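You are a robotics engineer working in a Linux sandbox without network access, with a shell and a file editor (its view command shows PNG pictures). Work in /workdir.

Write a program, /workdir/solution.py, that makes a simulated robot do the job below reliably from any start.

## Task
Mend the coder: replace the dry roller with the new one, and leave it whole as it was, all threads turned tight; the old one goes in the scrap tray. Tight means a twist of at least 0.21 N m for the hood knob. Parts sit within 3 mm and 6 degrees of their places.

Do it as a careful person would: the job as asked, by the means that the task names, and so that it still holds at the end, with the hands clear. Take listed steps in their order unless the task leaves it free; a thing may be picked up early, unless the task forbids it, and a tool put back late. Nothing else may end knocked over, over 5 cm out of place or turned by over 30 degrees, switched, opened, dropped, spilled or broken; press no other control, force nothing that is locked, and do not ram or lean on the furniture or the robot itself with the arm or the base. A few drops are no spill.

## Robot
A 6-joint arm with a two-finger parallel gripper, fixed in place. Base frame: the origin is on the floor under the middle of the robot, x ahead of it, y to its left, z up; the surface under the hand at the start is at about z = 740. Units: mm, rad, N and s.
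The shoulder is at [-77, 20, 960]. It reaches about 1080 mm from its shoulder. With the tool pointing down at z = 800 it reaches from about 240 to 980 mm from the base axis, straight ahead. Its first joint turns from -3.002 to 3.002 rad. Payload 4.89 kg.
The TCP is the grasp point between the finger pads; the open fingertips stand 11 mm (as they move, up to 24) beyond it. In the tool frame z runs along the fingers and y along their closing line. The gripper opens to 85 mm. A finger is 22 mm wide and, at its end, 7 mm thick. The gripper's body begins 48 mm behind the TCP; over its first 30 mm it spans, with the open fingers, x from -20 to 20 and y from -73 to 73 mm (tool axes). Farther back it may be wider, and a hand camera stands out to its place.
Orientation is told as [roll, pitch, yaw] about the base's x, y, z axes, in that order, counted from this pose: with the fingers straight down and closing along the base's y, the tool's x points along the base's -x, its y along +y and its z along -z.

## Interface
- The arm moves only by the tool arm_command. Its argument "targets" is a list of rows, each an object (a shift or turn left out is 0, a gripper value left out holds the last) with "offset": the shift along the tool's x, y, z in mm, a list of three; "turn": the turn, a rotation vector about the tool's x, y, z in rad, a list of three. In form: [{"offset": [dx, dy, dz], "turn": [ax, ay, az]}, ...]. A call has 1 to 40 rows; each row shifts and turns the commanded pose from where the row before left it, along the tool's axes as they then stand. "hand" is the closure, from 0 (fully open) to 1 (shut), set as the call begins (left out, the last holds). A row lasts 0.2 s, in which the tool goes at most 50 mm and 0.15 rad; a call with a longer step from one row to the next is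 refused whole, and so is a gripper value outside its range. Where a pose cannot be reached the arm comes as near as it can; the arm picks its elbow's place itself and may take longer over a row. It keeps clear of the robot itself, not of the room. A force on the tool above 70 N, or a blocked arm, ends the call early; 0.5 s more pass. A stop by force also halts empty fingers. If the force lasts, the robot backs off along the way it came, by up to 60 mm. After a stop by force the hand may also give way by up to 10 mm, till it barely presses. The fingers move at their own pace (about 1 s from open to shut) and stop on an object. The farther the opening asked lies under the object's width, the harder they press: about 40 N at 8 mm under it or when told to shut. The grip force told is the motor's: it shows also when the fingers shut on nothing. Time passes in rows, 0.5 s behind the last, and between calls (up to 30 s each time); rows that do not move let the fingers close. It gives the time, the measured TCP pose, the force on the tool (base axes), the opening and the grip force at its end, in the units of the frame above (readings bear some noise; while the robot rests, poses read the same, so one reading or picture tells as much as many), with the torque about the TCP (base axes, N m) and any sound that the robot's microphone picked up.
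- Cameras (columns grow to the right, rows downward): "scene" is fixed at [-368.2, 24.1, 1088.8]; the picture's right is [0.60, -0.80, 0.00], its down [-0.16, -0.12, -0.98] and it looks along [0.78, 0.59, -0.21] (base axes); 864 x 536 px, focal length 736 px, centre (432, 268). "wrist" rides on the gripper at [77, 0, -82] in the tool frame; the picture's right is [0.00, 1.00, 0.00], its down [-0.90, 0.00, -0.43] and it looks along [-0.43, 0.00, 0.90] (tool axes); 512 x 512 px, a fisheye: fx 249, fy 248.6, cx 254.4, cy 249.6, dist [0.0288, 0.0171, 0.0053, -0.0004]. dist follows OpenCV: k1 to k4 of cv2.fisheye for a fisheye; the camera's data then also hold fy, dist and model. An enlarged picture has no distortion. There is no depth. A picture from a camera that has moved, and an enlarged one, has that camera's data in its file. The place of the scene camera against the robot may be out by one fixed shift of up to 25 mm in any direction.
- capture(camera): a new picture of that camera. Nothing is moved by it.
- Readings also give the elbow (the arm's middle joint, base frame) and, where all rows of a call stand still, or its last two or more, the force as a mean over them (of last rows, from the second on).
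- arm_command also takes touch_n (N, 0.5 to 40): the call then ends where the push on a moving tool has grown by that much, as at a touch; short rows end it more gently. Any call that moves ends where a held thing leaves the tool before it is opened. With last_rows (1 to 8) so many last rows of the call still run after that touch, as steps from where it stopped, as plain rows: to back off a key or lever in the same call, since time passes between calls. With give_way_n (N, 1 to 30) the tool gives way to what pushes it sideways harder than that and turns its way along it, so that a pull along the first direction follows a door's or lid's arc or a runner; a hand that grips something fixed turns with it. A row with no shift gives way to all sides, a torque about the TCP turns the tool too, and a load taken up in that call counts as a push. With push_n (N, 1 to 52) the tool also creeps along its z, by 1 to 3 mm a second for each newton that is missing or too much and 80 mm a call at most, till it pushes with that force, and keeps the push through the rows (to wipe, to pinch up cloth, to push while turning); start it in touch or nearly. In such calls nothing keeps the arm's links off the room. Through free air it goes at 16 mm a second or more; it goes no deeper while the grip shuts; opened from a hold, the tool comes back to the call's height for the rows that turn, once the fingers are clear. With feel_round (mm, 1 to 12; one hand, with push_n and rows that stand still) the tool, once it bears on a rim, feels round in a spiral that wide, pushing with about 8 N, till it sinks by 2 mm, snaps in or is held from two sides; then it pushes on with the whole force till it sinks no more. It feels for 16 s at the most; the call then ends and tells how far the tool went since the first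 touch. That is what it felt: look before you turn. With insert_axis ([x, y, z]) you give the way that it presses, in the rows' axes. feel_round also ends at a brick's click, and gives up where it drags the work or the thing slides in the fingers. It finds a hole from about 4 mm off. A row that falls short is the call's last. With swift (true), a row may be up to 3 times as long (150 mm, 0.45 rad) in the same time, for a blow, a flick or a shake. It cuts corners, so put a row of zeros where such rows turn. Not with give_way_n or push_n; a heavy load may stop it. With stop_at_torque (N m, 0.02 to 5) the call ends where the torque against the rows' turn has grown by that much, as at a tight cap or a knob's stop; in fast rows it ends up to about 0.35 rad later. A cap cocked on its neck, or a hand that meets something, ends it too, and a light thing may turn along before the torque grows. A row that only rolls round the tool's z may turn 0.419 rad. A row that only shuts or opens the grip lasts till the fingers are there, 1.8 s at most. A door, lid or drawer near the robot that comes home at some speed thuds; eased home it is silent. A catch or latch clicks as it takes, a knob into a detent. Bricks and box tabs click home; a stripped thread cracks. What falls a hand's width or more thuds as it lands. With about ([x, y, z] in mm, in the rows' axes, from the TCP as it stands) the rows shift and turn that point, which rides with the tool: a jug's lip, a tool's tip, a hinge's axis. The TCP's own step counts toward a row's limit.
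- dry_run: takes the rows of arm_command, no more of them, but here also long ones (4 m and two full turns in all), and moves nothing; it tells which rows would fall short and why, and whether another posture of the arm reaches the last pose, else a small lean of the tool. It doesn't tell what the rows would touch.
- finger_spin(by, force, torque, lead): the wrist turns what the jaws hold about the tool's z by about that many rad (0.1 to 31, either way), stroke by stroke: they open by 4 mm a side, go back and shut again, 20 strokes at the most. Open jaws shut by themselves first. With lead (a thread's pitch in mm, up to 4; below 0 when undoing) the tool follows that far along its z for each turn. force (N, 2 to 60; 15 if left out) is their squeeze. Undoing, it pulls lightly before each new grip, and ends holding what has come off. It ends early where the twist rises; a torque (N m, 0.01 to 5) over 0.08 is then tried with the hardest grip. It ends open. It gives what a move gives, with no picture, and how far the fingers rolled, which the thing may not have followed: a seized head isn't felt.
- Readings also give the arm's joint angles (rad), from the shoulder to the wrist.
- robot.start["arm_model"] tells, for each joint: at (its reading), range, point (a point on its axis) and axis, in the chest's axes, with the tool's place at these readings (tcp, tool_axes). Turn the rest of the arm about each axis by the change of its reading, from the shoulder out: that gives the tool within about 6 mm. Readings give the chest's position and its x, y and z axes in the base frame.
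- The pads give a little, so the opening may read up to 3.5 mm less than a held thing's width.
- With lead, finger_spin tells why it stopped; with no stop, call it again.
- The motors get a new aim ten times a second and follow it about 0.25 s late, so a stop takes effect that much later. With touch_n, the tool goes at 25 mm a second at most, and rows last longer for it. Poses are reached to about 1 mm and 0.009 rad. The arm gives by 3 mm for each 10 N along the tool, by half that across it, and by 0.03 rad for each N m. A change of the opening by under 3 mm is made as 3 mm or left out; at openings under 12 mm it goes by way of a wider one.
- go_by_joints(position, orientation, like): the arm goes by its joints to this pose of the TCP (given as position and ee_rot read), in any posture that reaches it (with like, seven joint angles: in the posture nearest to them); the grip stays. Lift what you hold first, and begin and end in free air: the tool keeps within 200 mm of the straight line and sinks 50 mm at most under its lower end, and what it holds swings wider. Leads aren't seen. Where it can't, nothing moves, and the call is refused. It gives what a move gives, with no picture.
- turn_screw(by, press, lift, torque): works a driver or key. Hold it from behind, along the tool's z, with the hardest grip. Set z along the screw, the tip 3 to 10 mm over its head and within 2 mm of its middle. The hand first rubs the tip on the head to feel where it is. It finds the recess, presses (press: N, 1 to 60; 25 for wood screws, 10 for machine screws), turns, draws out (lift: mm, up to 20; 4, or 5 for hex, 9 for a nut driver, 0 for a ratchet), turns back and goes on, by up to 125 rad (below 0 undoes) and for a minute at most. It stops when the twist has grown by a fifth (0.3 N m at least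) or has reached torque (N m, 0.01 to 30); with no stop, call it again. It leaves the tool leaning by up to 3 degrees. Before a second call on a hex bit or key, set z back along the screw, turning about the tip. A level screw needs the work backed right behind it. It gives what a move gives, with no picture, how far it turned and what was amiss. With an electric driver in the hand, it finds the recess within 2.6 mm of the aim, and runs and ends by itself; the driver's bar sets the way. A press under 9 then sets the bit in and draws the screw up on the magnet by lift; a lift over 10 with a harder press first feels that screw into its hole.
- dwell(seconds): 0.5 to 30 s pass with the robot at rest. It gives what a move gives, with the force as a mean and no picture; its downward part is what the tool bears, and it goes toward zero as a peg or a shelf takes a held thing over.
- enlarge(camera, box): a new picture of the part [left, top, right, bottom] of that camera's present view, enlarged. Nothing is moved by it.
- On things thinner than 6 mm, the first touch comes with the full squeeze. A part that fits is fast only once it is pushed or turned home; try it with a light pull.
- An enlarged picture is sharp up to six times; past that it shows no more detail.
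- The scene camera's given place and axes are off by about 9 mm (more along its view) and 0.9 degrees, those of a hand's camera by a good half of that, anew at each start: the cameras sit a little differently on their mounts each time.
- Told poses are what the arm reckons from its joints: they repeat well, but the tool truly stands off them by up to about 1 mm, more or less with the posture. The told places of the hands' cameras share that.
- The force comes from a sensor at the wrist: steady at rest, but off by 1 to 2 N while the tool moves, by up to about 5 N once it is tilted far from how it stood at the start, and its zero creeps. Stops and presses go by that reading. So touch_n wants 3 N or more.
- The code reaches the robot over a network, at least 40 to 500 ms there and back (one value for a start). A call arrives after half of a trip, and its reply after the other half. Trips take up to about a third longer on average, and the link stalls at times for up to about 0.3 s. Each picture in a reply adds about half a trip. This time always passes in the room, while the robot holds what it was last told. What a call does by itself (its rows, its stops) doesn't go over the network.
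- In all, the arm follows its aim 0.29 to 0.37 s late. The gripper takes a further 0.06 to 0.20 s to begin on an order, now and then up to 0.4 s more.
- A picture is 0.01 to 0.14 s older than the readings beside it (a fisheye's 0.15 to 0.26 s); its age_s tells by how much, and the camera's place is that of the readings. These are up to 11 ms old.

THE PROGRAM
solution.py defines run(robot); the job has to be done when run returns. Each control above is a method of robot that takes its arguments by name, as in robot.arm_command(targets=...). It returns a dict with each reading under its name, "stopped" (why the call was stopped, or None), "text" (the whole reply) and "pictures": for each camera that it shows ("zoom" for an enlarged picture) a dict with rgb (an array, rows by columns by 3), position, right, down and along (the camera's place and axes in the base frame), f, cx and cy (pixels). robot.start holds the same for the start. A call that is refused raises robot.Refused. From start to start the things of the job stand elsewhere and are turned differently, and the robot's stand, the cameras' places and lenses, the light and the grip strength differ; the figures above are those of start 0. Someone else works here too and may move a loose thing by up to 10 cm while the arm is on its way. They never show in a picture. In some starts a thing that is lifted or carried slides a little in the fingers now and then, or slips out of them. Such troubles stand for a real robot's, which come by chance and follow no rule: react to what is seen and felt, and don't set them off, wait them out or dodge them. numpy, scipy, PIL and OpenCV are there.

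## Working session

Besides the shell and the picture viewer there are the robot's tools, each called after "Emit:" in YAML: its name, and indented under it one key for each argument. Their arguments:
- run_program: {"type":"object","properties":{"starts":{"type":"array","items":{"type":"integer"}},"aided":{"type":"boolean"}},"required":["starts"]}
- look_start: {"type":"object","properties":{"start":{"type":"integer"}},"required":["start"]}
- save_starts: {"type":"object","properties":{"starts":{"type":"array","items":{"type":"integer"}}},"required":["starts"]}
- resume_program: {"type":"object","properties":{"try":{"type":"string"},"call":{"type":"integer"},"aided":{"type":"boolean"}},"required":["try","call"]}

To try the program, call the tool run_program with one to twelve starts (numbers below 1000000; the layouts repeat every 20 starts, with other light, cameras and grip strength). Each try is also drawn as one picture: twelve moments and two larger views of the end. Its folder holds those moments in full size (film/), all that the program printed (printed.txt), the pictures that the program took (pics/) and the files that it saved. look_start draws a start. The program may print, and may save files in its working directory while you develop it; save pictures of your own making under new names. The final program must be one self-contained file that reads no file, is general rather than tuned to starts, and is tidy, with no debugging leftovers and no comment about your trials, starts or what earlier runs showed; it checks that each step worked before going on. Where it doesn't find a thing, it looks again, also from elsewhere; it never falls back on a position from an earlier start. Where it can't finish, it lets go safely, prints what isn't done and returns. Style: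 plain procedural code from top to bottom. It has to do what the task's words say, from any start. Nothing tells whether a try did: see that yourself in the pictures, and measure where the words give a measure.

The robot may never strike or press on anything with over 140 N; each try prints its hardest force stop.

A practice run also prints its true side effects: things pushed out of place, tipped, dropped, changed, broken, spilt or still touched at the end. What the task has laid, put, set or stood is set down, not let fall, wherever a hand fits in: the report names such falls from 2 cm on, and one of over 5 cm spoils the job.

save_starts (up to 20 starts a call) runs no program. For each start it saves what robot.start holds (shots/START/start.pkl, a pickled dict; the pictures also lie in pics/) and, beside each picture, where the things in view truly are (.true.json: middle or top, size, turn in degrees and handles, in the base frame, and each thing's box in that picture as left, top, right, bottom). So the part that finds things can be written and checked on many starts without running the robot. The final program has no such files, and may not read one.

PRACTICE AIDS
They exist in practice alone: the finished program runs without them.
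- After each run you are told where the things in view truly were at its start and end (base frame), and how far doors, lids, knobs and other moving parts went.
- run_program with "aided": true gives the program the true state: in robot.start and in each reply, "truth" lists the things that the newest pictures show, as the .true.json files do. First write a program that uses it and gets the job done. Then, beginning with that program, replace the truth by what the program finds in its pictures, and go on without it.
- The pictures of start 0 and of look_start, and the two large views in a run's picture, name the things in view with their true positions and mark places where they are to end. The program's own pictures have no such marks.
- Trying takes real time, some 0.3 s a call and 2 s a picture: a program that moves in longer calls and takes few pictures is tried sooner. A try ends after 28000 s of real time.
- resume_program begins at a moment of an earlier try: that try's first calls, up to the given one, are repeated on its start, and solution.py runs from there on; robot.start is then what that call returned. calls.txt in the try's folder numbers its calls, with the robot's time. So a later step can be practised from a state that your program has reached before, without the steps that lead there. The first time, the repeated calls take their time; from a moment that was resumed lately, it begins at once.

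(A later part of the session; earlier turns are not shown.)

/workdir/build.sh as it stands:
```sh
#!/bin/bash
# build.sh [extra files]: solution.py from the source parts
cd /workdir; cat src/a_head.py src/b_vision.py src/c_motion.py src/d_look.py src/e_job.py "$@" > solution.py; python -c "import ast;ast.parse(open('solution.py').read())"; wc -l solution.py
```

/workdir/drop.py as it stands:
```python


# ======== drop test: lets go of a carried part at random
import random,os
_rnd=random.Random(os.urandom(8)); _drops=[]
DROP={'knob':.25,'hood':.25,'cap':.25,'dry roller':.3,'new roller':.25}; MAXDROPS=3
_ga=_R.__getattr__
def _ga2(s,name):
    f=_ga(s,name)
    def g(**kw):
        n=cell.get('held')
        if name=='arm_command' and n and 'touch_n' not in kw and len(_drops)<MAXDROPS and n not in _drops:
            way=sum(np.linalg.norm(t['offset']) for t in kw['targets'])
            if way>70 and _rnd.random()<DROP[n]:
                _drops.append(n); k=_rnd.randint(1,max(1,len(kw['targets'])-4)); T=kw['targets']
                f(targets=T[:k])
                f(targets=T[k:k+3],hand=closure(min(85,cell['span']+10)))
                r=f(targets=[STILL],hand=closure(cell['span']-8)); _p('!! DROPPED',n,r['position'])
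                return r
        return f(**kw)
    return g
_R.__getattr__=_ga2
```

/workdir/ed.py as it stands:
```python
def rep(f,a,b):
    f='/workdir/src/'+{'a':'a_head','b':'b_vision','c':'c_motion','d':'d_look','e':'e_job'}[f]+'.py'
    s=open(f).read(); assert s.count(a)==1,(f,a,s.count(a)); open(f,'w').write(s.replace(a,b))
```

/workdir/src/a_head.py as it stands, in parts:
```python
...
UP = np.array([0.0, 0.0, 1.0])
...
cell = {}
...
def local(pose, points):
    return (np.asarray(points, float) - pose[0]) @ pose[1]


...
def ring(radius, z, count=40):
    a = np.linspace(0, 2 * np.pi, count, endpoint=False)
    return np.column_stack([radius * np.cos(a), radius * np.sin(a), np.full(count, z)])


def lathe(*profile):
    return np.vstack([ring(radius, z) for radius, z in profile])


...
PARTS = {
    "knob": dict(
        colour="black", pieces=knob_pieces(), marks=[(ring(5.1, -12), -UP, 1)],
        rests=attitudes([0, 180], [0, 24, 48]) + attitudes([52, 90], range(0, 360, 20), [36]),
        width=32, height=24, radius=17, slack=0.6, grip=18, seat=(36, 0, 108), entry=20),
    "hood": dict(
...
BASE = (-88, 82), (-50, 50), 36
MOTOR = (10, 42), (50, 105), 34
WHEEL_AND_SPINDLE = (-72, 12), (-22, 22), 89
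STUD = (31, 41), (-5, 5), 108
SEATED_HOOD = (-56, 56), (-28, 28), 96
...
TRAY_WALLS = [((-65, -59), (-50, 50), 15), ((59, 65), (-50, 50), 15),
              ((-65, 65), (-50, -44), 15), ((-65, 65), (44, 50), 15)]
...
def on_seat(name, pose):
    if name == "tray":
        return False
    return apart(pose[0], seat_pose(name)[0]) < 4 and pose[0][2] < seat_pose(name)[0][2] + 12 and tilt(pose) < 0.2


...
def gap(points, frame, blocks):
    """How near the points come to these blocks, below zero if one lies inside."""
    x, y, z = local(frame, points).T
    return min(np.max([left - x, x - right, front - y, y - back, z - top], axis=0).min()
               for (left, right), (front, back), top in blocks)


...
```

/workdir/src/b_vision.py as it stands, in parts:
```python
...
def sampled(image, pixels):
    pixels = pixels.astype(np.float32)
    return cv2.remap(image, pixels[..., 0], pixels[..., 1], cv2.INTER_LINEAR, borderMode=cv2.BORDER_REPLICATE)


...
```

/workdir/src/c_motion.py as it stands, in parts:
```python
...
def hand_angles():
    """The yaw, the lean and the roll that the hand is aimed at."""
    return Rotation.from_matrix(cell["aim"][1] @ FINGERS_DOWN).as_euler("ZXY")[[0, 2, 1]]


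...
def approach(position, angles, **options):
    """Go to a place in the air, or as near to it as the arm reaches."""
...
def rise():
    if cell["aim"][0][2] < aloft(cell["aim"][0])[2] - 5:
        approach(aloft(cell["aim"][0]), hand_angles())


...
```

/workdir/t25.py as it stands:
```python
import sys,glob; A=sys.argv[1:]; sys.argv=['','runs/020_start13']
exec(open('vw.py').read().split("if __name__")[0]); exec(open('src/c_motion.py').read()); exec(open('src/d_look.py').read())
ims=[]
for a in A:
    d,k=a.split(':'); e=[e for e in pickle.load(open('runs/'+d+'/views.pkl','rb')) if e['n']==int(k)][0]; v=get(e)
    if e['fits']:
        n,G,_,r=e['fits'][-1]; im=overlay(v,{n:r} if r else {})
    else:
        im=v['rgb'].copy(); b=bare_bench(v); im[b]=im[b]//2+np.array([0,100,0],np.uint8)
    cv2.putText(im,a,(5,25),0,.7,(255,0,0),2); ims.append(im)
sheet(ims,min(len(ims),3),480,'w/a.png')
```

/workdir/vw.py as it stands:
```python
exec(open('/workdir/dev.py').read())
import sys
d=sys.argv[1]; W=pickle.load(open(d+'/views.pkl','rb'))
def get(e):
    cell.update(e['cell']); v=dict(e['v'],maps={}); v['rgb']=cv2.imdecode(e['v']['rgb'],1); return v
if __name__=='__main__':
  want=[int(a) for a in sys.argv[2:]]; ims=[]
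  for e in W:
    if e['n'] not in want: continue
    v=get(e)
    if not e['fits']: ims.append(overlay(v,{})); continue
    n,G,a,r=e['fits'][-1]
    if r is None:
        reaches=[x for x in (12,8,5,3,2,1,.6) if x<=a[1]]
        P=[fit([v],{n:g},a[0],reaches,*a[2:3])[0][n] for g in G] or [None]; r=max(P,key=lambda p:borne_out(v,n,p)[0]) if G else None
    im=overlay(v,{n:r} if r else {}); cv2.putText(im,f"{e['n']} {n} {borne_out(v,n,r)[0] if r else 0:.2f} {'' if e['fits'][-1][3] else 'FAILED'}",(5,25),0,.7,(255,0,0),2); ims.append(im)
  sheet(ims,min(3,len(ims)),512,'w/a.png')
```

```bash
cd /workdir; python - <<'E'
from ed import rep
rep('a','''    pieces=[lathe((17, -15), (18, -14), (18, 14), (17, 15))],
    marks=[(ring(9.1, 16), UP, -1), (ring(9.1, -16), -UP, -1)],''','''    pieces=[lathe((17.5, -15), (18, -14.5), (18, 14.5), (17.5, 15))],
    marks=[(lathe((9, 15), (9, 16)), UP, -1), (lathe((9, -15), (9, -16)), -UP, -1)],''')
E
cat > t40.py <<'E'
import re,glob,numpy as np
out={}
for f in sorted(glob.glob('runs/02[2479]_*/log.txt')+glob.glob('runs/030_*/log.txt')):
    name=None;goal=None
    for l in open(f):
        if l.startswith('seat '): name=l[5:].strip(); goal=None
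        elif not l.startswith(' '): name=None
        m=re.match(r'\s+seating_pose -> \[\[([^\]]*)\]',l)
        if m: goal=np.array(m[1].split(),float)
        if name and goal is not None and ("'touch_n': 5" in l or 'feel_round' in l):
            p=np.array(re.search(r' t [\d.]+ \[([^\]]*)\]',l)[1].split(','),float)
            out.setdefault((name,'feel' if 'feel_round' in l else 'touch' if 'TOUCH' in l else 'NO TOUCH'),[]).append(round(float(p[2]-goal[2]),1))
for k in sorted(out): print(k,sorted(out[k]))
E
python t40.py
```

```text
('cap', 'feel') [0.8, 1.0, 1.7]
('cap', 'touch') [-0.1, -0.0, -0.0, 0.2, 0.3, 0.3, 0.4, 0.4, 0.4, 0.4, 0.5, 0.5, 0.6, 0.6, 0.6, 0.6, 0.7, 0.7, 0.7, 0.7, 0.8, 0.8, 0.8, 0.8, 0.9, 0.9, 0.9, 0.9, 0.9, 0.9, 0.9, 1.0, 1.0, 1.0, 1.1, 1.1, 1.1, 1.1, 1.1, 1.2, 1.2, 1.4, 1.4, 1.5, 1.6, 1.8, 2.1, 2.1]
('hood', 'NO TOUCH') [-3.5]
('hood', 'feel') [-0.4, 0.7, 1.0, 1.1, 1.2, 1.5, 1.8, 1.8, 2.0, 2.4, 2.5, 2.7, 2.8, 2.9, 2.9, 2.9, 3.1, 3.1, 3.2, 3.3, 3.5, 3.6, 5.6, 70.5, 70.8, 70.8, 71.6, 71.6, 71.6, 71.7, 71.8, 71.8]
('hood', 'touch') [-0.0, 0.4, 0.5, 0.6, 0.6, 0.7, 0.7, 0.7, 0.7, 0.7, 0.8, 0.8, 0.8, 0.9, 0.9, 1.0, 1.0, 1.1, 1.1, 1.1, 1.2, 1.2, 1.3, 1.3, 1.4, 1.4, 1.5, 1.5, 1.7, 1.7, 1.8, 1.9, 2.0, 2.2, 4.6, 5.2, 8.1, 10.5, 13.4, 16.2, 16.6, 16.9, 17.0, 17.4, 17.4, 17.6, 18.1, 18.4, 18.7, 18.8, 18.8, 19.1, 19.2, 20.7, 71.0, 71.5, 71.6, 71.7, 71.9, 71.9, 72.1, 72.2, 72.4]
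('knob', 'feel') [-1.1, -0.7, -0.6, 1.7]
('knob', 'touch') [0.3, 0.4, 0.4, 0.5, 0.6, 0.7, 0.8, 0.8, 0.8, 0.9, 0.9, 1.0, 1.0, 1.0, 1.0, 1.0, 1.1, 1.1, 1.2, 1.2, 1.2, 1.2, 1.2, 1.2, 1.2, 1.2, 1.2, 1.3, 1.3, 1.3, 1.3, 1.3, 1.3, 1.4, 1.4, 1.5, 1.5, 1.5, 1.6, 1.7, 1.7, 3.3, 3.3, 3.4, 3.6]
('new roller', 'feel') [0.8, 1.3, 1.5, 1.5, 1.6, 1.6, 1.6, 1.6, 1.6, 1.7, 1.7, 1.7, 1.8, 1.8, 1.8, 1.8, 1.9, 1.9, 1.9, 1.9, 2.0, 2.0, 2.0, 2.0, 2.0, 2.0, 2.0, 2.0, 2.0, 2.1, 2.1, 2.1, 2.2, 2.3, 2.4, 2.4, 2.4, 2.4, 2.4, 2.5, 2.5, 2.6, 2.6, 2.6, 2.7, 2.8, 2.8]
('new roller', 'touch') [1.2, 1.3, 1.5, 1.7, 1.7, 1.8, 1.8, 1.8, 1.9, 1.9, 2.0, 2.0, 2.0, 2.0, 2.0, 2.0, 2.1, 2.1, 2.1, 2.2, 2.3, 2.3, 2.3, 2.4, 2.4, 2.4, 2.4, 2.4, 2.4, 2.4, 2.5, 2.5, 2.6, 2.6, 2.6, 2.7, 2.7, 2.7, 2.7, 2.7, 2.8, 2.9, 3.1, 3.1, 4.4, 4.7, 6.9, 7.4, 7.7, 8.3, 10.8, 11.6, 33.1, 34.2]
```

```bash
cd /workdir; python - <<'E'
from ed import rep
rep('e','''(4 if name == "hood" else 2.5)''','''(2.5 if name == "knob" else 4.5)''')
rep('c','''    rise()
    if yaw is None:
''','''    rise()
    if abs(hand_angles()[1]) > 0.1:
        approach(cell["aim"][0], (hand_angles()[0], 0))
    if yaw is None:
''')
rep('a','ATTEMPTS = 10','ATTEMPTS = 14')
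E
echo 93; grep -n 'touched something' -B14 runs/030_start93/log.txt | head -15 | sed "s/truth.*red retai/ TRUE/; s/), (.*//" | cut -c1-250; echo 83;  grep -n 'touched something' -B5 runs/030_start83/log.txt | grep -v put_on | sed "s/truth.*red retai/ TRUE/; s/), (.*//" | cut -c1-250
```

```text
93
397-      253 arm_command {'hand': 0.0} t 649.3 [621.3, 182.5, 925.0] [0.004, -0.002, 0.789] F [0.2, 0.59, -0.33] T [-0.1, 0.1, -0.03] w 85.2 j7 -0.705 
398-      254 enlarge [214, 169, 294, 249]  TRUE', [621.0, 183.0, 747.0], 0.0, 0
399-   fit 254 cap 2 from [621.2 182.6 747. ][-0.1 -0.  -0. ] -> [622.9 183.5 747. ][ 0.3  0.  -0. ] 0.93 0.0s
400-take cap [622.9 183.5 747. ][ 0.3  0.  -0. ]
401-      255 capture   TRUE', [621.0, 183.0, 747.0], 0.0, 0
402-   choose_grip -> [0.66,0,0.00]
403-      257 arm_command {'hand': 0.46} t 652.4 [623.4, 183.3, 924.9] [0.002, 0.0, 0.658] F [-0.07, 0.54, -0.41] T [-0.07, 0.0, -0.02] w 46.4 j7 -0.572 
404-      258 arm_command {'touch_n': 4} t 657.4 [623.1, 183.3, 835.7] [-0.007, 0.002, 0.658] F [0.16, 0.63, 0.11] T [-0.04, 0.02, -0.01] w 46.4 j7 -0.569 
405-      259 enlarge [208, 194, 304, 290]  TRUE', [621.0, 183.0, 747.0], 0.0, 0
406-   fit 259 cap 2 from [622.9 183.5 747. ][ 0.3  0.  -0. ] -> [621.8 183.1 747.1][ 0.7  0.  -0. ] 0.96 0.0s
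407-      260 arm_command {'touch_n': 4} t 660.7 [621.9, 183.0, 801.0] [0.003, 0.0, 0.658] F [0.32, 0.23, 0.32] T [0.0, 0.04, -0.02] w 46.4 j7 -0.574 
408-      261 enlarge [198, 205, 313, 320]  TRUE', [621.0, 183.0, 747.0], 0.0, 0
409-   fit 261 cap 2 from [621.8 183.1 747.1][ 0.7  0.  -0. ] -> [621.7 183.2 747.1][ 0.9  0.  -0. ] 0.98 0.0s
410-      262 arm_command {'touch_n': 4} t 663.6 [622.4, 183.0, 775.8] [0.0, 0.002, 0.658] F [-0.3, 0.7, 1.1] T [-0.07, -0.01, -0.03] w 46.4 j7 -0.572 ['stopped in row 4: TOUCH']
411:!! take the hand touched something on its way to the cap
83
215-   fit 146 cap 2 from [ 603.1 -441.6  747. ][-0.6  0.  -0. ] -> [ 602.9 -442.4  747.1][-1.7  0.  -0. ] 0.95 0.1s
216-      147 arm_command {'touch_n': 4} t 376.1 [603.0, -442.7, 801.3] [-0.003, -0.002, 0.117] F [-0.04, 0.44, -0.03] T [-0.07, -0.04, 0.01] w 46.5 j7 -0.993 
217-      148 enlarge [193, 207, 307, 322]  TRUE', [603.0, -442.0, 747.0], -74.0, 0
218-   fit 148 cap 2 from [ 602.9 -442.4  747.1][-1.7  0.  -0. ] -> [ 602.9 -442.1  747.2][-2.3  0.  -0. ] 0.96 0.1s
219-      149 arm_command {'touch_n': 4} t 377.6 [603.0, -443.1, 793.6] [0.0, 0.0, 0.117] F [-0.4, 1.5, 0.8] T [-0.14, -0.05, 0.01] w 46.5 j7 -0.995 ['stopped in row 2: TOUCH']
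220:!! take the hand touched something on its way to the cap
221:!! take_off the hand touched something on its way to the cap
--
234-   fit 159 cap 2 from [ 602.2 -442.5  747.2][-2.6  0.  -0. ] -> [ 603.1 -442.   747.2][-2.8  0.  -0. ] 0.94 0.1s
235-      160 arm_command {'touch_n': 4} t 392.9 [602.7, -442.5, 801.3] [0.004, 0.0, 0.381] F [-0.18, 0.82, -0.96] T [-0.12, -0.03, 0.01] w 36.3 j7 -1.258 
236-      161 enlarge [192, 209, 306, 323]  TRUE', [603.0, -442.0, 747.0], -74.0, 0
237-   fit 161 cap 2 from [ 603.1 -442.   747.2][-2.8  0.  -0. ] -> [ 602.9 -442.   747.3][-3.8  0.  -0. ] 0.97 0.0s
238-      162 arm_command {'touch_n': 4} t 394.2 [602.6, -442.3, 794.8] [0.005, 0.0, 0.381] F [0.2, 0.5, 0.9] T [-0.06, 0.05, 0.0] w 36.3 j7 -1.258 ['stopped in row 2: TOUCH']
239:!! take the hand touched something on its way to the cap
240:!! take_off the hand touched something on its way to the cap
--
253-   fit 172 cap 2 from [ 602.8 -441.1  747.3][-3.4  0.  -0. ] -> [ 603.1 -442.1  747.3][-3.  0. -0.] 0.96 0.1s
254-      173 arm_command {'touch_n': 4} t 409.9 [603.4, -442.1, 802.1] [0.0, -0.002, 0.646] F [0.27, 0.49, 0.17] T [-0.05, 0.01, 0.01] w 46.5 j7 -1.522 
255-      174 enlarge [192, 207, 307, 321]  TRUE', [603.0, -442.0, 747.0], -74.0, 0
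256-   fit 174 cap 2 from [ 603.1 -442.1  747.3][-3.  0. -0.] -> [ 603.1 -442.   747.4][-2.5  0.  -0. ] 0.96 0.1s
257-      175 arm_command {'touch_n': 4} t 411.4 [603.5, -442.2, 793.5] [0.003, 0.0, 0.644] F [0.1, 0.3, 0.8] T [0.01, 0.05, 0.01] w 46.5 j7 -1.52 ['stopped in row 2: TOUCH']
258:!! take the hand touched something on its way to the cap
259:!! take_off the hand touched something on its way to the cap
```

```bash
cd /workdir; grep -n "^      255 \|^      261 " runs/030_start93/log.txt | cut -c1-420; sed -n 411,436p runs/030_start93/log.txt | sed 's/truth.*//' | cut -c1-200 | grep -v "fit\|enlarge"; grep -n "^      148 " runs/030_start83/log.txt | cut -c1-420; grep "coder \[" runs/030_start83/log.txt; python t25.py 030_start93:255 030_start93:261 030_start83:148
```

```text
401:      255 capture  truth [('new rolle', [671.0, 278.0, 798.0], 119.0, 0), ('amber hoo', [664.0, 77.0, 770.0], -45.0, 0), ('red retai', [621.0, 183.0, 747.0], 0.0, 0), ('hood knob', [549.0, 220.0, 752.0], -80.0, 180), ('dry rolle', [462.0, 381.0, 760.0], 48.0, 0), ('scrap tra', [463.0, 382.0, 755.0], -42.0, 0)]
408:      261 enlarge [198, 205, 313, 320] truth [('new rolle', [671.0, 278.0, 798.0], 119.0, 0), ('amber hoo', [664.0, 77.0, 770.0], -45.0, 0), ('red retai', [621.0, 183.0, 747.0], 0.0, 0), ('hood knob', [549.0, 220.0, 752.0], -80.0, 180), ('dry rolle', [462.0, 381.0, 760.0], 48.0, 0), ('scrap tra', [463.0, 382.0, 755.0], -42.0, 0)]
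!! take the hand touched something on its way to the cap
!! put_on the hand touched something on its way to the cap
      264 arm_command {} t 666.1 [621.6, 182.8, 925.2] [0.002, 0.0, 0.658] F [-0.65, 0.55, -0.24] T [-0.06, -0.02, -0.04] w 46.4 j7 -0.574 
put_on cap
locate cap
      266 arm_command {'hand': 0.0} t 669.4 [621.6, 182.7, 925.1] [0.0, 0.003, 1.69] F [0.01, 0.87, -0.49] T [-0.1, 0.0, -0.04] w 85.2 j7 -1.602 
take cap [621.6 184.2 747.1][ 1.3  0.  -0. ]
      268 capture  
   choose_grip -> [1.05,0,-0.00]
      270 arm_command {'hand': 0.46} t 673.3 [622.2, 184.9, 925.3] [-0.002, 0.003, 1.049] F [0.21, 0.2, -0.47] T [-0.01, 0.01, -0.04] w 46.4 j7 -0.958 
      271 arm_command {'touch_n': 4} t 678.3 [621.9, 184.7, 836.4] [-0.002, 0.004, 1.051] F [0.24, 0.48, 0.11] T [-0.01, 0.07, -0.02] w 46.4 j7 -0.958 
      273 arm_command {'touch_n': 4} t 681.6 [622.0, 184.1, 801.1] [0.003, 0.0, 1.049] F [-0.08, 0.61, 0.51] T [-0.08, -0.01, -0.03] w 46.4 j7 -0.963 
      275 arm_command {'touch_n': 4} t 684.9 [621.6, 183.4, 765.9] [0.005, -0.002, 1.051] F [0.14, 0.72, -0.05] T [-0.07, -0.02, -0.02] w 46.4 j7 -0.965 
      277 arm_command {'hand': 0.84} t 688.3 [621.7, 183.4, 766.0] [0.005, -0.002, 1.051] F [0.04, 0.67, -0.08] T [-0.08, 0.0, -0.03] w 21.6 j7 -0.965 
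      278 arm_command {} t 690.7 [622.0, 183.2, 786.2] [0.005, -0.002, 1.051] F [0.1, 0.61, -0.86] T [-0.06, 0.0, -0.04] w 21.6 j7 -0.965 
      280 arm_command {} t 693.6 [621.4, 183.0, 925.4] [0.005, -0.002, 1.051] F [-0.28, 0.51, -0.49] T [-0.04, 0.0, -0.04] w 21.6 j7 -0.965 
seat cap
217:      148 enlarge [193, 207, 307, 322] truth [('new rolle', [573.0, -416.0, 756.0], 54.0, 0), ('amber hoo', [421.0, -399.0, 770.0], -129.0, 0), ('red retai', [603.0, -442.0, 747.0], -74.0, 0), ('hood knob', [529.0, -283.0, 752.0], -26.0, 0), ('dry rolle', [670.0, -328.0, 798.0], -90.0, 0), ('scrap tra', [515.0, -85.0, 755.0], -78.0, 0)]
   coder [ 669.1 -334.3  740. ][-90.7   0.    0. ] [ 1.64 -0.17  1.7  -0.01  0.01  0.  ]
```

View /workdir/w/a.png

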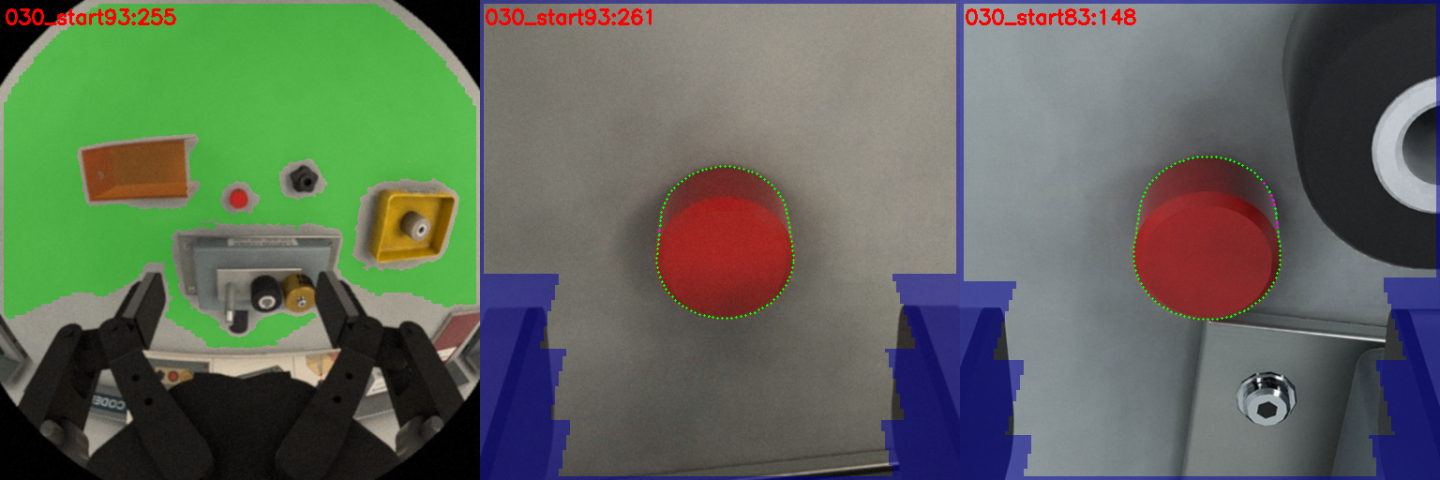

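```bash
cd /workdir; python - <<'E'
from ed import rep
rep('d','''    hooded = "hood" in cell["seen"] and on_seat("hood", cell["seen"]["hood"])
    nearest = gap(points, cell["coder"], [BASE, MOTOR, WHEEL_AND_SPINDLE, STUD] + [SEATED_HOOD] * int(hooded))
    if "tray" in cell["seen"]:
        nearest = min(nearest, gap(points, cell["seen"]["tray"], TRAY_WALLS))
''','''    nearest = gap(points, cell["coder"], [BASE, MOTOR, WHEEL_AND_SPINDLE, STUD])
    for other, pose in cell["seen"].items():
        if other == "tray":
            nearest = min(nearest, gap(points, pose, TRAY_WALLS))
        elif other != name:
            half = np.vstack(PARTS[other]["pieces"]).max(axis=0)
            nearest = min(nearest, (np.abs(local(pose, points)) - half).max(axis=1).min())
''')
rep('d','''def crowding(hand, opening):
    """How near the fingers, the gripper's body, the camera and the wrist would come to other things."""''',
'''def crowding(name, hand, opening):
    """How near the fingers, the gripper's body, the camera and the wrist would come to things other than this part."""''')
rep('a','''SEATED_HOOD = (-56, 56), (-28, 28), 96
''','')
rep('e','crowding((point, axes)','crowding(name, (point, axes)')
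rep('e','crowding((rest, tool','crowding(name, (rest, tool')
E
grep -n "crowding\|SEATED" src/*.py; sed -n '/^def crowding/,/^def coder_in/p' src/d_look.py
```

```text
src/d_look.py:151:def crowding(name, hand, opening):
src/e_job.py:63:        cost = crowding(name, (point, axes), open_width(breadth(name, pose, line)))
src/e_job.py:181:        crowded = crowding(name, (rest, tool_axes(*angles)), open_width(cell["span"]))
def crowding(name, hand, opening):
    """How near the fingers, the gripper's body, the camera and the wrist would come to things other than this part."""
    (grid, room), side = cell["room"], opening / 2
    points = placed(hand, np.vstack([
        block((-11, 11), (-side - 5, side + 5), (20,)), block((0,), (-side - 25, side + 25), (-20,)),
        block((-20, 20), (-73, 73), (-55,)), block((70, 100), (-15, 15), (-65,)),
        block((-40, 40), (0,), (-150, -240, -330))]))
    gaps = sampled(room, ((points - grid[0, 0]) / 2)[None, :, 1::-1])[0]
    crowded = np.exp(-(np.maximum(gaps, -40) + 0.4 * (points[:, 2] - cell["bench"])) / 15).sum()
    points = placed(hand, np.vstack([
        block((-11, 0, 11), (-side - 8, -side, side, side + 8), (finger_reach(opening), 0)),
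        block((-14, 0, 14), (-side - 30, -side - 15, side + 15, side + 30), (-25,)),
        block((-20, 0, 20), np.linspace(-73, 73, 15), (-48,)),
        block(np.linspace(30, 100, 8), np.linspace(-20, 20, 5), (-62,))]))
    nearest = gap(points, cell["coder"], [BASE, MOTOR, WHEEL_AND_SPINDLE, STUD])
    for other, pose in cell["seen"].items():
        if other == "tray":
            nearest = min(nearest, gap(points, pose, TRAY_WALLS))
        elif other != name:
            half = np.vstack(PARTS[other]["pieces"]).max(axis=0)
            nearest = min(nearest, (np.abs(local(pose, points)) - half).max(axis=1).min())
    return crowded + np.clip(8 - nearest, 0, 20) ** 2 / 8


def coder_in_view(view, patch):
```

```bash
cd /workdir; python - <<'E'
from ed import rep
rep('d','''    gaps = sampled(room, ((points - grid[0, 0]) / 2)[None, :, 1::-1])[0]
    crowded = np.exp(-(np.maximum(gaps, -40) + 0.4''','''    free = sampled(room, ((points - grid[0, 0]) / 2)[None, :, 1::-1])[0]
    crowded = np.exp(-(np.maximum(free, -40) + 0.4''')
rep('d','''    nearest = gap(points, cell["coder"], [BASE, MOTOR, WHEEL_AND_SPINDLE, STUD])
''','''    gaps = [gap(points, cell["coder"], [BASE, MOTOR, WHEEL_AND_SPINDLE, STUD])]
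''')
rep('d','''nearest = min(nearest, gap(points, pose, TRAY_WALLS))''','''gaps.append(gap(points, pose, TRAY_WALLS))''')
rep('d','''nearest = min(nearest, (np.abs(local(pose, points)) - half).max(axis=1).min())''','''gaps.append((np.abs(local(pose, points)) - half).max(axis=1).min())''')
rep('d','''np.clip(8 - nearest, 0, 20) ** 2 / 8''','''np.sum(np.clip(8 - np.array(gaps), 0, 20) ** 2) / 8''')
rep('e','''    """Set the held part down on a bare spot, best before the coder. A second try looks at the bench from higher up."""
''','''    """Set the held part down on a bare spot, best before the coder.

    A second try looks at the bench from higher up. After several attempts the part is laid down
    turned, so that the next grip can come from another side.
    """
''')
rep('e','''    options = []
    for turn in np.radians(np.arange(-165, 181, 15)):''','''    options, wanted = [], np.pi / 2 * (cell["attempt"] > 2)
    for turn in np.radians(np.arange(-165, 181, 15)):''')
rep('e','''0.1 * abs(turn), angles''','''0.1 * abs(turn - wanted), angles''')
E
awk 'length>120{print FILENAME":"FNR": "$0}' src/*.py; ./build.sh harness.py drop.py
```

```text
1337 solution.py
```

Emit:
run_program:
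  starts: [94,95]
  aided: true

```text
start 94: the program ran to its end; ended at 1617 s after 730 calls; force stops 0; side effects: none; picture: runs/031_start94/film.png
truly, at the start (base frame, mm): new roller middle [682.0, -596.0, 756.0], turned -3.0 degrees; amber hood middle [670.0, -434.0, 806.0], turned -90.0 degrees; hood knob middle [670.0, -470.0, 848.0], turned -90.0 degrees; scrap tray top [513.0, -249.0, 744.0], turned -85.0 degrees; scrap tray middle [513.0, -249.0, 755.0], turned -85.0 degrees
truly, at the end (base frame, mm): amber hood middle [670.0, -435.0, 806.0], turned -90.0 degrees; hood knob middle [670.0, -470.0, 848.0], turned -65.0 degrees; dry roller middle [512.0, -249.0, 760.0], turned -176.0 degrees; scrap tray top [513.0, -249.0, 744.0], turned -85.0 degrees; leaflet middle [894.0, -543.0, 873.0], turned -80.0 degrees; scrap tray middle [513.0, -249.0, 755.0], turned -85.0 degrees
Trying again: the hood slipped out of the fingers.
Trying again: the dry roller slipped out of the fingers.
Trying again: the cap does not lie as it did.
Trying again: the cap slipped out of the fingers.
Trying again: the cap needs a new grip.
Trying again: something is in the way of the cap.
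Trying again: the cap needs a new grip.
Trying again: the cap needs a new grip.
Trying again: the cap needs a new grip.
Trying again: the cap needs a new grip.
Trying again: the cap needs a new grip.
Trying again: something is in the way of the cap.
Trying again: the arm stopped short (None).
Trying again: something is in the way of the cap.
Trying again: the cap needs a new grip.
Trying again: the hood needs a new grip.
Trying again: the hood needs a new grip.
The coder is mended.

start 95: the program ran to its end; ended at 793 s after 486 calls; force stops 1, the hardest at 70 N; side effects: none; picture: runs/031_start95/film.png
truly, at the start (base frame, mm): new roller middle [437.0, -527.0, 756.0], turned 79.0 degrees; amber hood middle [620.0, -334.0, 806.0], turned -90.0 degrees; hood knob middle [620.0, -370.0, 848.0], turned -90.0 degrees; dry roller middle [620.0, -328.0, 798.0], turned -90.0 degrees; scrap tray top [597.0, -42.0, 744.0], turned -96.0 degrees; leaflet middle [837.0, -395.0, 873.0], turned -102.0 degrees; scrap tray middle [597.0, -42.0, 755.0], turned -96.0 degrees
truly, at the end (base frame, mm): new roller middle [437.0, -527.0, 756.0], turned 79.0 degrees; amber hood middle [475.0, -182.0, 770.0], turned -90.0 degrees; red retaining cap middle [612.0, -355.0, 789.0], turned -27.0 degrees; hood knob middle [482.0, -318.0, 752.0], turned 4.0 degrees; dry roller middle [620.0, -328.0, 798.0], turned -85.0 degrees; scrap tray top [597.0, -42.0, 744.0], turned -96.0 degrees; scrap tray middle [597.0, -42.0, 755.0], turned -96.0 degrees; type set carton middle [955.0, 15.0, 760.0], turned -86.0 degrees; coder log book middle [880.0, 190.0, 748.0], turned -96.0 degrees
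Trying again: the cap slipped out of the fingers.
Trying again: the fingers did not close on the cap.
Trying again: the hand touched something on its way to the cap.
Trying again: the cap is nowhere to be seen.
Trying again: the cap does not lie as it did.
Trying again: the arm stopped short (None).
Trying again: the arm stopped short (stopped in row 2: the force on the tool passed its limit at 70 N (the readings are from after the stop); the commanded pose is now the measured one).
Trying again: the fingers did not close on the cap.
Trying again: the cap does not lie as it did.
Trying again: the cap does not lie as it did.
Trying again: the cap does not lie as it did.
Trying again: the cap does not lie as it did.
Trying again: the hand touched something on its way to the cap.
Trying again: the cap is nowhere to be seen.
Not done: pull the cap off; put the dry roller into the scrap tray; put the new roller on; press the cap on; put the hood on; screw the knob tight.
```

```bash
cd /workdir; grep "coder \[" runs/031_start95/log.txt; awk '/DROPPED cap/{f=1} f' runs/031_start95/log.txt | sed "s/truth.*red retai/ TRUE/; s/), (.*//" | grep -v "patches\|capture\|dry_run\|take_off\|^locate" | awk '/arm_command/ && !/TOUCH|heard|feel|stopped|left|hand/ {next} /fit.*None/ {next} {print}' | cut -c1-210 | head -120
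```

```text
   coder [ 620.3 -334.5  739.5][-90.   0.   0.] [ 1.1  -1.01 -4.02 -0.01  0.    0.  ]
!! DROPPED cap [545.1, -381.6, 924.1]
!! lower_onto the cap slipped out of the fingers
!! park the cap slipped out of the fingers
      98 arm_command {'hand': 0.0} t 317.6 [545.0, -381.7, 924.3] [-0.002, -0.002, 0.901] F [-0.08, 1.28, 0.1] T [-0.19, -0.02, -0.01] w 85.2 j7 -1.785 
      99 enlarge [182, 228, 323, 369]  TRUE', [610.0, -355.0, 789.0], -32.0, 0
      101 enlarge [179, 238, 259, 318]  TRUE', [610.0, -355.0, 789.0], -32.0, 0
   fit 101 cap 40 from [ 614.8 -351.4  782.5][0. 0. 0.] -> [ 612.2 -354.4  788.3][ 37.5   2.  -35.7] 0.94 0.6s
      104 enlarge [213, 181, 293, 261]  TRUE', [610.0, -355.0, 789.0], -32.0, 0
   fit 104 cap 2 from [ 612.2 -354.4  788.3][ 37.5   2.  -35.7] -> [ 611.4 -354.8  788.3][ 38.2   2.  -35.8] 0.81 0.1s
take cap [ 611.4 -354.8  788.3][ 38.2   2.  -35.8]
   choose_grip -> [1.31,-0.55,-0.00]
      107 arm_command {'hand': 0.46} t 324.1 [598.4, -402.7, 925.4] [0.002, -0.546, 1.302] F [-0.84, 0.13, 0.58] T [-0.02, -0.13, -0.07] w 45.9 j7 -2.37 
      109 enlarge [206, 193, 299, 287]  TRUE', [610.0, -355.0, 789.0], -32.0, 0
   fit 109 cap 2 from [ 611.4 -354.8  788.3][ 38.2   2.  -35.8] -> [ 611.  -354.1  788.3][ 37.7   2.  -35.8] 0.67 0.0s
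      111 enlarge [196, 205, 307, 316]  TRUE', [610.0, -355.0, 789.0], -32.0, 0
   fit 111 cap 2 from [ 611.4 -354.8  788.3][ 38.2   2.  -35.8] -> [ 610.7 -354.2  788.3][ 38.4   2.  -35.8] 0.69 0.0s
      113 enlarge [184, 223, 320, 359]  TRUE', [610.0, -355.0, 789.0], -32.0, 0
   fit 113 cap 2 from [ 611.4 -354.8  788.3][ 38.2   2.  -35.8] -> [ 610.9 -353.9  788.3][ 38.4   2.  -35.9] 0.63 0.0s
      114 arm_command {'hand': 0.83} t 339.0 [612.8, -368.9, 810.1] [-0.011, -0.551, 1.314] F [13.85, -5.59, -0.1] T [0.01, 0.05, 0.12] w 26.4 j7 -2.337 
      115 arm_command {'hand': 0.46} t 340.7 [612.9, -369.0, 810.2] [-0.009, -0.551, 1.316] F [0.06, -0.48, 0.23] T [0.03, -0.03, -0.01] w 46.8 j7 -2.339 
!! take the fingers did not close on the cap
      121 arm_command {'hand': 0.0} t 348.8 [610.6, -354.0, 923.7] [0.002, 0.0, -0.902] F [-0.39, 0.17, -0.52] T [-0.02, -0.05, -0.02] w 85.2 j7 0.124 
      122 enlarge [213, 181, 293, 261]  TRUE', [612.0, -355.0, 789.0], -27.0, 0
      124 enlarge [210, 184, 293, 268]  TRUE', [612.0, -355.0, 789.0], -27.0, 0
   fit 124 cap 40 from [ 622.5 -370.7  746.5][0. 0. 0.] -> [ 615.7 -360.8  780.4][ 109.6   21.2 -109.3] 0.75 0.6s
take cap [ 615.7 -360.8  780.4][ 109.6   21.2 -109.3]
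   choose_grip -> [-1.23,0.30,-0.00]
      127 arm_command {'hand': 0.58} t 353.0 [624.0, -385.9, 924.6] [0.002, 0.299, -1.223] F [0.06, 0.33, 0.01] T [-0.02, 0.0, -0.01] w 36.3 j7 0.37 
      129 enlarge [205, 194, 300, 289]  TRUE', [612.0, -355.0, 789.0], -27.0, 0
   fit 129 cap 2 from [ 615.7 -360.8  780.4][ 109.6   21.2 -109.3] -> [ 612.6 -357.5  780.4][ 111.    21.2 -109.3] 0.76 0.1s
      131 enlarge [194, 207, 309, 322]  TRUE', [612.0, -355.0, 789.0], -27.0, 0
   fit 131 cap 2 from [ 612.6 -357.5  780.4][ 111.    21.2 -109.3] -> [ 612.8 -359.4  780.4][ 109.3   21.2 -109.3] 0.70 0.0s
      132 arm_command {'touch_n': 4} t 361.6 [615.5, -366.8, 806.4] [0.002, 0.301, -1.224] F [0.3, 0.0, 1.2] T [-0.06, 0.01, 0.0] w 36.3 j7 0.379 ['stopped in row 5: TOUCH']
!! take the hand touched something on its way to the cap
      138 arm_command {'hand': 0.0} t 370.7 [612.9, -359.5, 924.0] [0.0, 0.0, 1.803] F [-0.57, 0.84, -0.32] T [-0.15, -0.11, 0.0] w 85.2 j7 -2.585 
      139 enlarge [213, 179, 293, 259]  TRUE', [612.0, -355.0, 789.0], -26.0, 0
      142 arm_command {'hand': 0.0} t 373.2 [559.9, -334.0, 1049.6] [0.0, 0.0, 1.803] F [-0.6, 1.11, 0.18] T [-0.15, 0.02, -0.01] w 85.2 j7 -2.616 
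      144 enlarge [179, 130, 259, 210]  TRUE', [612.0, -355.0, 789.0], -26.0, 0
   fit 144 cap 40 from [ 612.8 -353.1  782.5][0. 0. 0.] -> [ 612.8 -353.8  784.9][ 65.5   1.2 -64.1] 0.71 0.5s
      147 enlarge [213, 180, 293, 260]  TRUE', [612.0, -355.0, 789.0], -26.0, 0
      150 arm_command {'hand': 0.0} t 379.7 [559.7, -554.2, 1050.4] [0.0, 0.0, 1.803] F [-0.13, 0.66, 0.16] T [-0.16, 0.03, -0.01] w 85.2 j7 -2.82 
      152 enlarge [159, 257, 239, 337]  TRUE', [612.0, -355.0, 789.0], -26.0, 0
   fit 152 cap 40 from [ 609.3 -350.5  786.5][180.  90.   0.] -> [ 609.2 -350.8  788.7][174.3  86.6  -0.1] 0.67 0.5s
      155 enlarge [213, 181, 293, 261]  TRUE', [612.0, -355.0, 789.0], -26.0, 0
      157 enlarge [214, 171, 299, 256]  TRUE', [612.0, -355.0, 789.0], -26.0, 0
      158 enlarge [214, 179, 298, 263]  TRUE', [612.0, -355.0, 789.0], -26.0, 0
      160 arm_command {'hand': 0.0} t 389.2 [560.1, -114.5, 1049.4] [0.0, 0.0, 1.801] F [0.14, 1.58, -0.13] T [-0.14, 0.08, -0.02] w 85.2 j7 -2.292 
      164 arm_command {'hand': 0.0} t 391.9 [403.2, -66.5, 1048.9] [0.0, 0.0, 1.801] F [0.0, 0.67, -0.16] T [-0.06, 0.17, -0.01] w 85.2 j7 -2.386 
      167 arm_command {'hand': 0.0} t 394.7 [339.8, -334.7, 1048.5] [0.0, 0.0, 1.801] F [0.17, 0.73, -0.01] T [-0.29, 0.06, -0.01] w 85.2 j7 -2.988 
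      169 enlarge [42, 108, 122, 188]  TRUE', [612.0, -355.0, 789.0], -26.0, 0
   fit 169 cap 40 from [ 617.4 -353.9  782.5][0. 0. 0.] -> [ 617.1 -354.   783.1][ 3.7 -0.1  0.5] 0.81 0.4s
      172 enlarge [213, 180, 293, 260]  TRUE', [612.0, -355.0, 789.0], -26.0, 0
      174 enlarge [224, 183, 307, 266]  TRUE', [612.0, -355.0, 789.0], -26.0, 0
      179 arm_command {'hand': 0.0} t 409.9 [332.7, -504.6, 1036.7] [-0.002, -0.005, 2.491] F [0.1, 0.8, -0.4] T [-0.12, 0.02, -0.01] w 85.2 j7 2.482 
      180 arm_command {'hand': 0.0} t 412.0 [299.1, -521.8, 1049.6] [0.0, 0.002, 1.846] F [0.83, 0.88, -0.51] T [-0.13, 0.16, -0.01] w 85.2 j7 3.058 
      182 enlarge [24, 203, 104, 283]  TRUE', [612.0, -355.0, 789.0], -26.0, 0
   fit 182 cap 40 from [ 619.2 -347.9  782.5][0. 0. 0.] -> [ 619.1 -348.9  783. ][ 162.7    1.9 -164.3] 0.79 0.4s
      186 enlarge [211, 168, 291, 248]  TRUE', [612.0, -355.0, 789.0], -26.0, 0
      188 enlarge [224, 165, 310, 250]  TRUE', [612.0, -355.0, 789.0], -26.0, 0
      192 arm_command {'hand': 0.0} t 429.2 [640.6, -605.2, 1050.1] [-0.002, 0.002, 1.817] F [0.08, 1.19, 0.63] T [-0.21, 0.1, -0.01] w 85.2 j7 -2.784 
      195 arm_command {'hand': 0.0} t 433.6 [674.1, -11.4, 1050.1] [-0.002, 0.002, 1.81] F [0.43, 1.17, 0.17] T [-0.05, -0.04, -0.01] w 85.2 j7 -2.047 
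!! locate the cap is nowhere to be seen
      198 arm_command {'hand': 0.0} t 440.2 [560.4, -334.6, 1049.7] [0.004, 0.005, -1.787] F [-0.1, 0.59, 0.24] T [-0.16, -0.02, -0.01] w 85.2 j7 0.972 
      200 enlarge [251, 162, 331, 242]  TRUE', [612.0, -355.0, 789.0], -26.0, 0
   fit 200 cap 40 from [ 615.1 -371.1  750.5][-100.   90.    0.] -> [ 612.  -360.   786.2][ 101.2   18.1 -102.6] 0.68 0.3s
      203 enlarge [212, 181, 292, 261]  TRUE', [612.0, -355.0, 789.0], -26.0, 0
      205 enlarge [210, 181, 293, 265]  TRUE', [612.0, -355.0, 789.0], -26.0, 0
      207 arm_command {'hand': 0.0} t 447.7 [560.4, -554.6, 1050.3] [0.004, 0.0, -1.796] F [-0.05, 1.02, 0.34] T [-0.22, 0.01, -0.01] w 85.2 j7 0.778 
      209 enlarge [216, 4, 296, 84]  TRUE', [612.0, -355.0, 789.0], -26.0, 0
      211 arm_command {'hand': 0.0} t 452.1 [560.8, -113.9, 1050.7] [0.0, 0.002, -1.805] F [0.05, 1.0, 0.14] T [-0.02, -0.03, -0.02] w 85.2 j7 1.316 
      214 arm_command {'hand': 0.0} t 454.3 [404.4, -66.3, 1050.7] [-0.002, -0.001, -1.798] F [-0.51, 0.13, -0.12] T [0.12, 0.02, -0.02] w 85.2 j7 1.216 
      218 arm_command {'hand': 0.0} t 457.3 [340.3, -334.5, 1049.6] [-0.004, -0.001, -1.798] F [-0.29, 0.24, 0.6] T [-0.1, -0.04, -0.01] w 85.2 j7 0.613 
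      220 enlarge [385, 136, 465, 216]  TRUE', [612.0, -355.0, 789.0], -26.0, 0
   fit 220 cap 40 from [ 616.2 -359.9  782.5][0. 0. 0.] -> [ 617.7 -360.2  781. ][-0.7 -0.5 -0.2] 0.83 0.3s
      223 enlarge [214, 178, 294, 258]  TRUE', [612.0, -355.0, 789.0], -26.0, 0
      225 enlarge [205, 181, 289, 264]  TRUE', [612.0, -355.0, 789.0], -26.0, 0
   fit 225 cap 40 from [ 604.7 -373.1  750.5][60. 90. -0.] -> [ 610.7 -359.7  790.5][ 70.9 105.3   1.3] 0.66 0.3s
take cap [ 610.7 -359.7  790.5][ 70.9 105.3   1.3]
   choose_grip -> [-1.90,0,-0.00]
      228 arm_command {'hand': 0.46} t 464.2 [610.7, -359.7, 924.1] [-0.002, -0.002, -1.908] F [0.03, 0.65, -0.06] T [-0.06, 0.04, -0.01] w 46.5 j7 1.124 
      230 enlarge [205, 194, 301, 289]  TRUE', [612.0, -355.0, 789.0], -26.0, 0
   fit 230 cap 2 from [ 610.7 -359.7  790.5][ 70.9 105.3   1.3] -> [ 610.8 -358.9  790.5][ 69.6 105.3   1.3] 0.47 0.0s
      232 enlarge [195, 206, 310, 321]  TRUE', [612.0, -355.0, 789.0], -26.0, 0
!! take the cap does not lie as it did
      236 arm_command {'hand': 0.0} t 475.7 [610.7, -359.0, 924.3] [0.006, -0.003, 0.002] F [0.07, 0.64, 0.03] T [-0.05, 0.01, -0.02] w 85.2 j7 -0.787 
      237 enlarge [212, 182, 292, 262]  TRUE', [612.0, -355.0, 789.0], -26.0, 0
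      239 enlarge [213, 182, 297, 266]  TRUE', [612.0, -355.0, 789.0], -26.0, 0
   fit 239 cap 40 from [ 615.1 -355.3  782.5][0. 0. 0.] -> [ 613.2 -355.9  787.9][ 9.8  1.5 -9.2] 0.81 0.4s
take cap [ 613.2 -355.9  787.9][ 9.8  1.5 -9.2]
   choose_grip -> [-1.70,0.30,0.00]
      242 arm_command {'hand': 0.57} t 481.7 [608.9, -383.3, 925.2] [0.002, 0.299, -1.698] F [0.1, 0.33, 0.02] T [-0.08, -0.08, -0.05] w 36.0 j7 0.785 
      244 enlarge [206, 193, 300, 287]  TRUE', [612.0, -355.0, 789.0], -26.0, 0
   fit 244 cap 2 from [ 613.2 -355.9  787.9][ 9.8  1.5 -9.2] -> [ 611.8 -356.4  787.9][10.3  1.5 -9.3] 0.81 0.0s
      246 enlarge [195, 205, 307, 318]  TRUE', [612.0, -355.0, 789.0], -26.0, 0
   fit 246 cap 2 from [ 611.8 -356.4  787.9][10.3  1.5 -9.3] -> [ 611.8 -356.5  787.9][10.   1.5 -9.3] 0.65 0.0s
      248 enlarge [182, 226, 321, 365]  TRUE', [612.0, -355.0, 789.0], -26.0, 0
   fit 248 cap 2 from [ 611.8 -356.5  787.9][10.   1.5 -9.3] -> [ 612.  -356.6  787.9][ 9.6  1.5 -9.2] 0.53 0.0s
      249 arm_command {'hand': 0.83} t 496.1 [614.7, -363.0, 808.9] [0.005, 0.298, -1.688] F [9.87, -1.17, 0.44] T [-0.04, 0.05, 0.29] w 24.8 j7 0.799 
!! take the arm stopped short (None)
      252 arm_command {} t 499.3 [613.2, -362.0, 814.3] [0.0, 0.3, -1.683] F [-0.5, 1.0, 0.4] T [-0.16, -0.04, -0.05] w 34.1 j7 0.794 ['stops so far: 1, the hardest at 70 N', 'stopped in row 2: the force on the
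park
      255 enlarge [176, 226, 315, 364]  TRUE', [611.0, -355.0, 789.0], -26.0, 0
   hold False [-0.4 -3.5 21.8] lean 17.5
lower_onto [ 489.6  -419.7   739.52] 0 -0.11
      258 enlarge [176, 226, 315, 364]  TRUE', [611.0, -355.0, 789.0], -26.0, 0
   hold False [-0.4 -3.5 21.8] lean 17.5
      260 enlarge [176, 226, 315, 364]  TRUE', [611.0, -355.0, 789.0], -26.0, 0
   hold False [-0.4 -3.5 21.8] lean 17.5
      261 arm_command {'touch_n': 4} t 516.3 [496.1, -416.9, 765.4] [-0.002, 0.305, -0.114] F [0.8, 1.5, 1.2] T [-0.15, 0.15, 0.05] w 24.5 j7 -0.763 ['stops so far: 1, the hardest at 70 N', 'stopped in row 5: T
      262 enlarge [176, 226, 315, 364]  TRUE', [611.0, -355.0, 789.0], -26.0, 0
   hold False [-0.4 -3.5 21.8] lean 17.5
      263 arm_command {'hand': 0.46} t 518.4 [496.1, -416.9, 765.5] [-0.003, 0.305, -0.115] F [0.9, 1.12, 0.19] T [-0.13, 0.15, 0.03] w 46.5 j7 -0.761 ['stops so far: 1, the hardest at 70 N']
      269 arm_command {'hand': 0.0} t 524.7 [489.6, -419.7, 924.4] [0.002, -0.002, -0.9] F [0.29, 0.65, -0.09] T [-0.14, 0.09, -0.01] w 85.2 j7 -0.098 ['stops so far: 1, the hardest at 70 N']
      270 enlarge [213, 168, 293, 248]  TRUE', [611.0, -355.0, 789.0], -26.0, 0
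      272 enlarge [340, 207, 420, 287]  TRUE', [611.0, -355.0, 789.0], -26.0, 0
   fit 272 cap 40 from [ 617.3 -355.8  782.5][0. 0. 0.] -> [ 614.4 -356.   787. ][ 86.7   2.3 -87. ] 0.91 0.7s
      275 enlarge [212, 180, 292, 260]  TRUE', [611.0, -355.0, 789.0], -26.0, 0
      277 enlarge [207, 180, 291, 263]  TRUE', [611.0, -355.0, 789.0], -26.0, 0
      279 arm_command {'hand': 0.0} t 533.1 [560.2, -334.2, 1050.1] [0.002, -0.002, -0.9] F [-0.11, 0.63, 0.64] T [-0.01, 0.03, -0.01] w 85.2 j7 0.087 ['stops so far: 1, the hardest at 70 N']
      281 enlarge [230, 185, 310, 265]  TRUE', [611.0, -355.0, 789.0], -26.0, 0
```

```bash
cd /workdir; python vw.py runs/031_start95 101 104 111 113 122 139 147 248 255; sed -n '/^      249 /,/^      252 /p' runs/031_start95/log.txt | cut -c1-420
```

```text
      249 arm_command {'hand': 0.83} t 496.1 [614.7, -363.0, 808.9] [0.005, 0.298, -1.688] F [9.87, -1.17, 0.44] T [-0.04, 0.05, 0.29] w 24.8 j7 0.799 
      250 arm_command {} t 498.2 [614.8, -363.0, 809.3] [-0.005, 0.3, -1.689] F [20.14, -12.93, -45.77] T [-0.12, 0.03, 0.3] w 24.8 j7 0.801 
!! take the arm stopped short (None)
!! take_off the arm stopped short (None)
      252 arm_command {} t 499.3 [613.2, -362.0, 814.3] [0.0, 0.3, -1.683] F [-0.5, 1.0, 0.4] T [-0.16, -0.04, -0.05] w 34.1 j7 0.794 ['stops so far: 1, the hardest at 70 N', 'stopped in row 2: the force on the tool passed its limit at 70 N (the readings are from after the stop); the commanded pose is now the measured one']
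```

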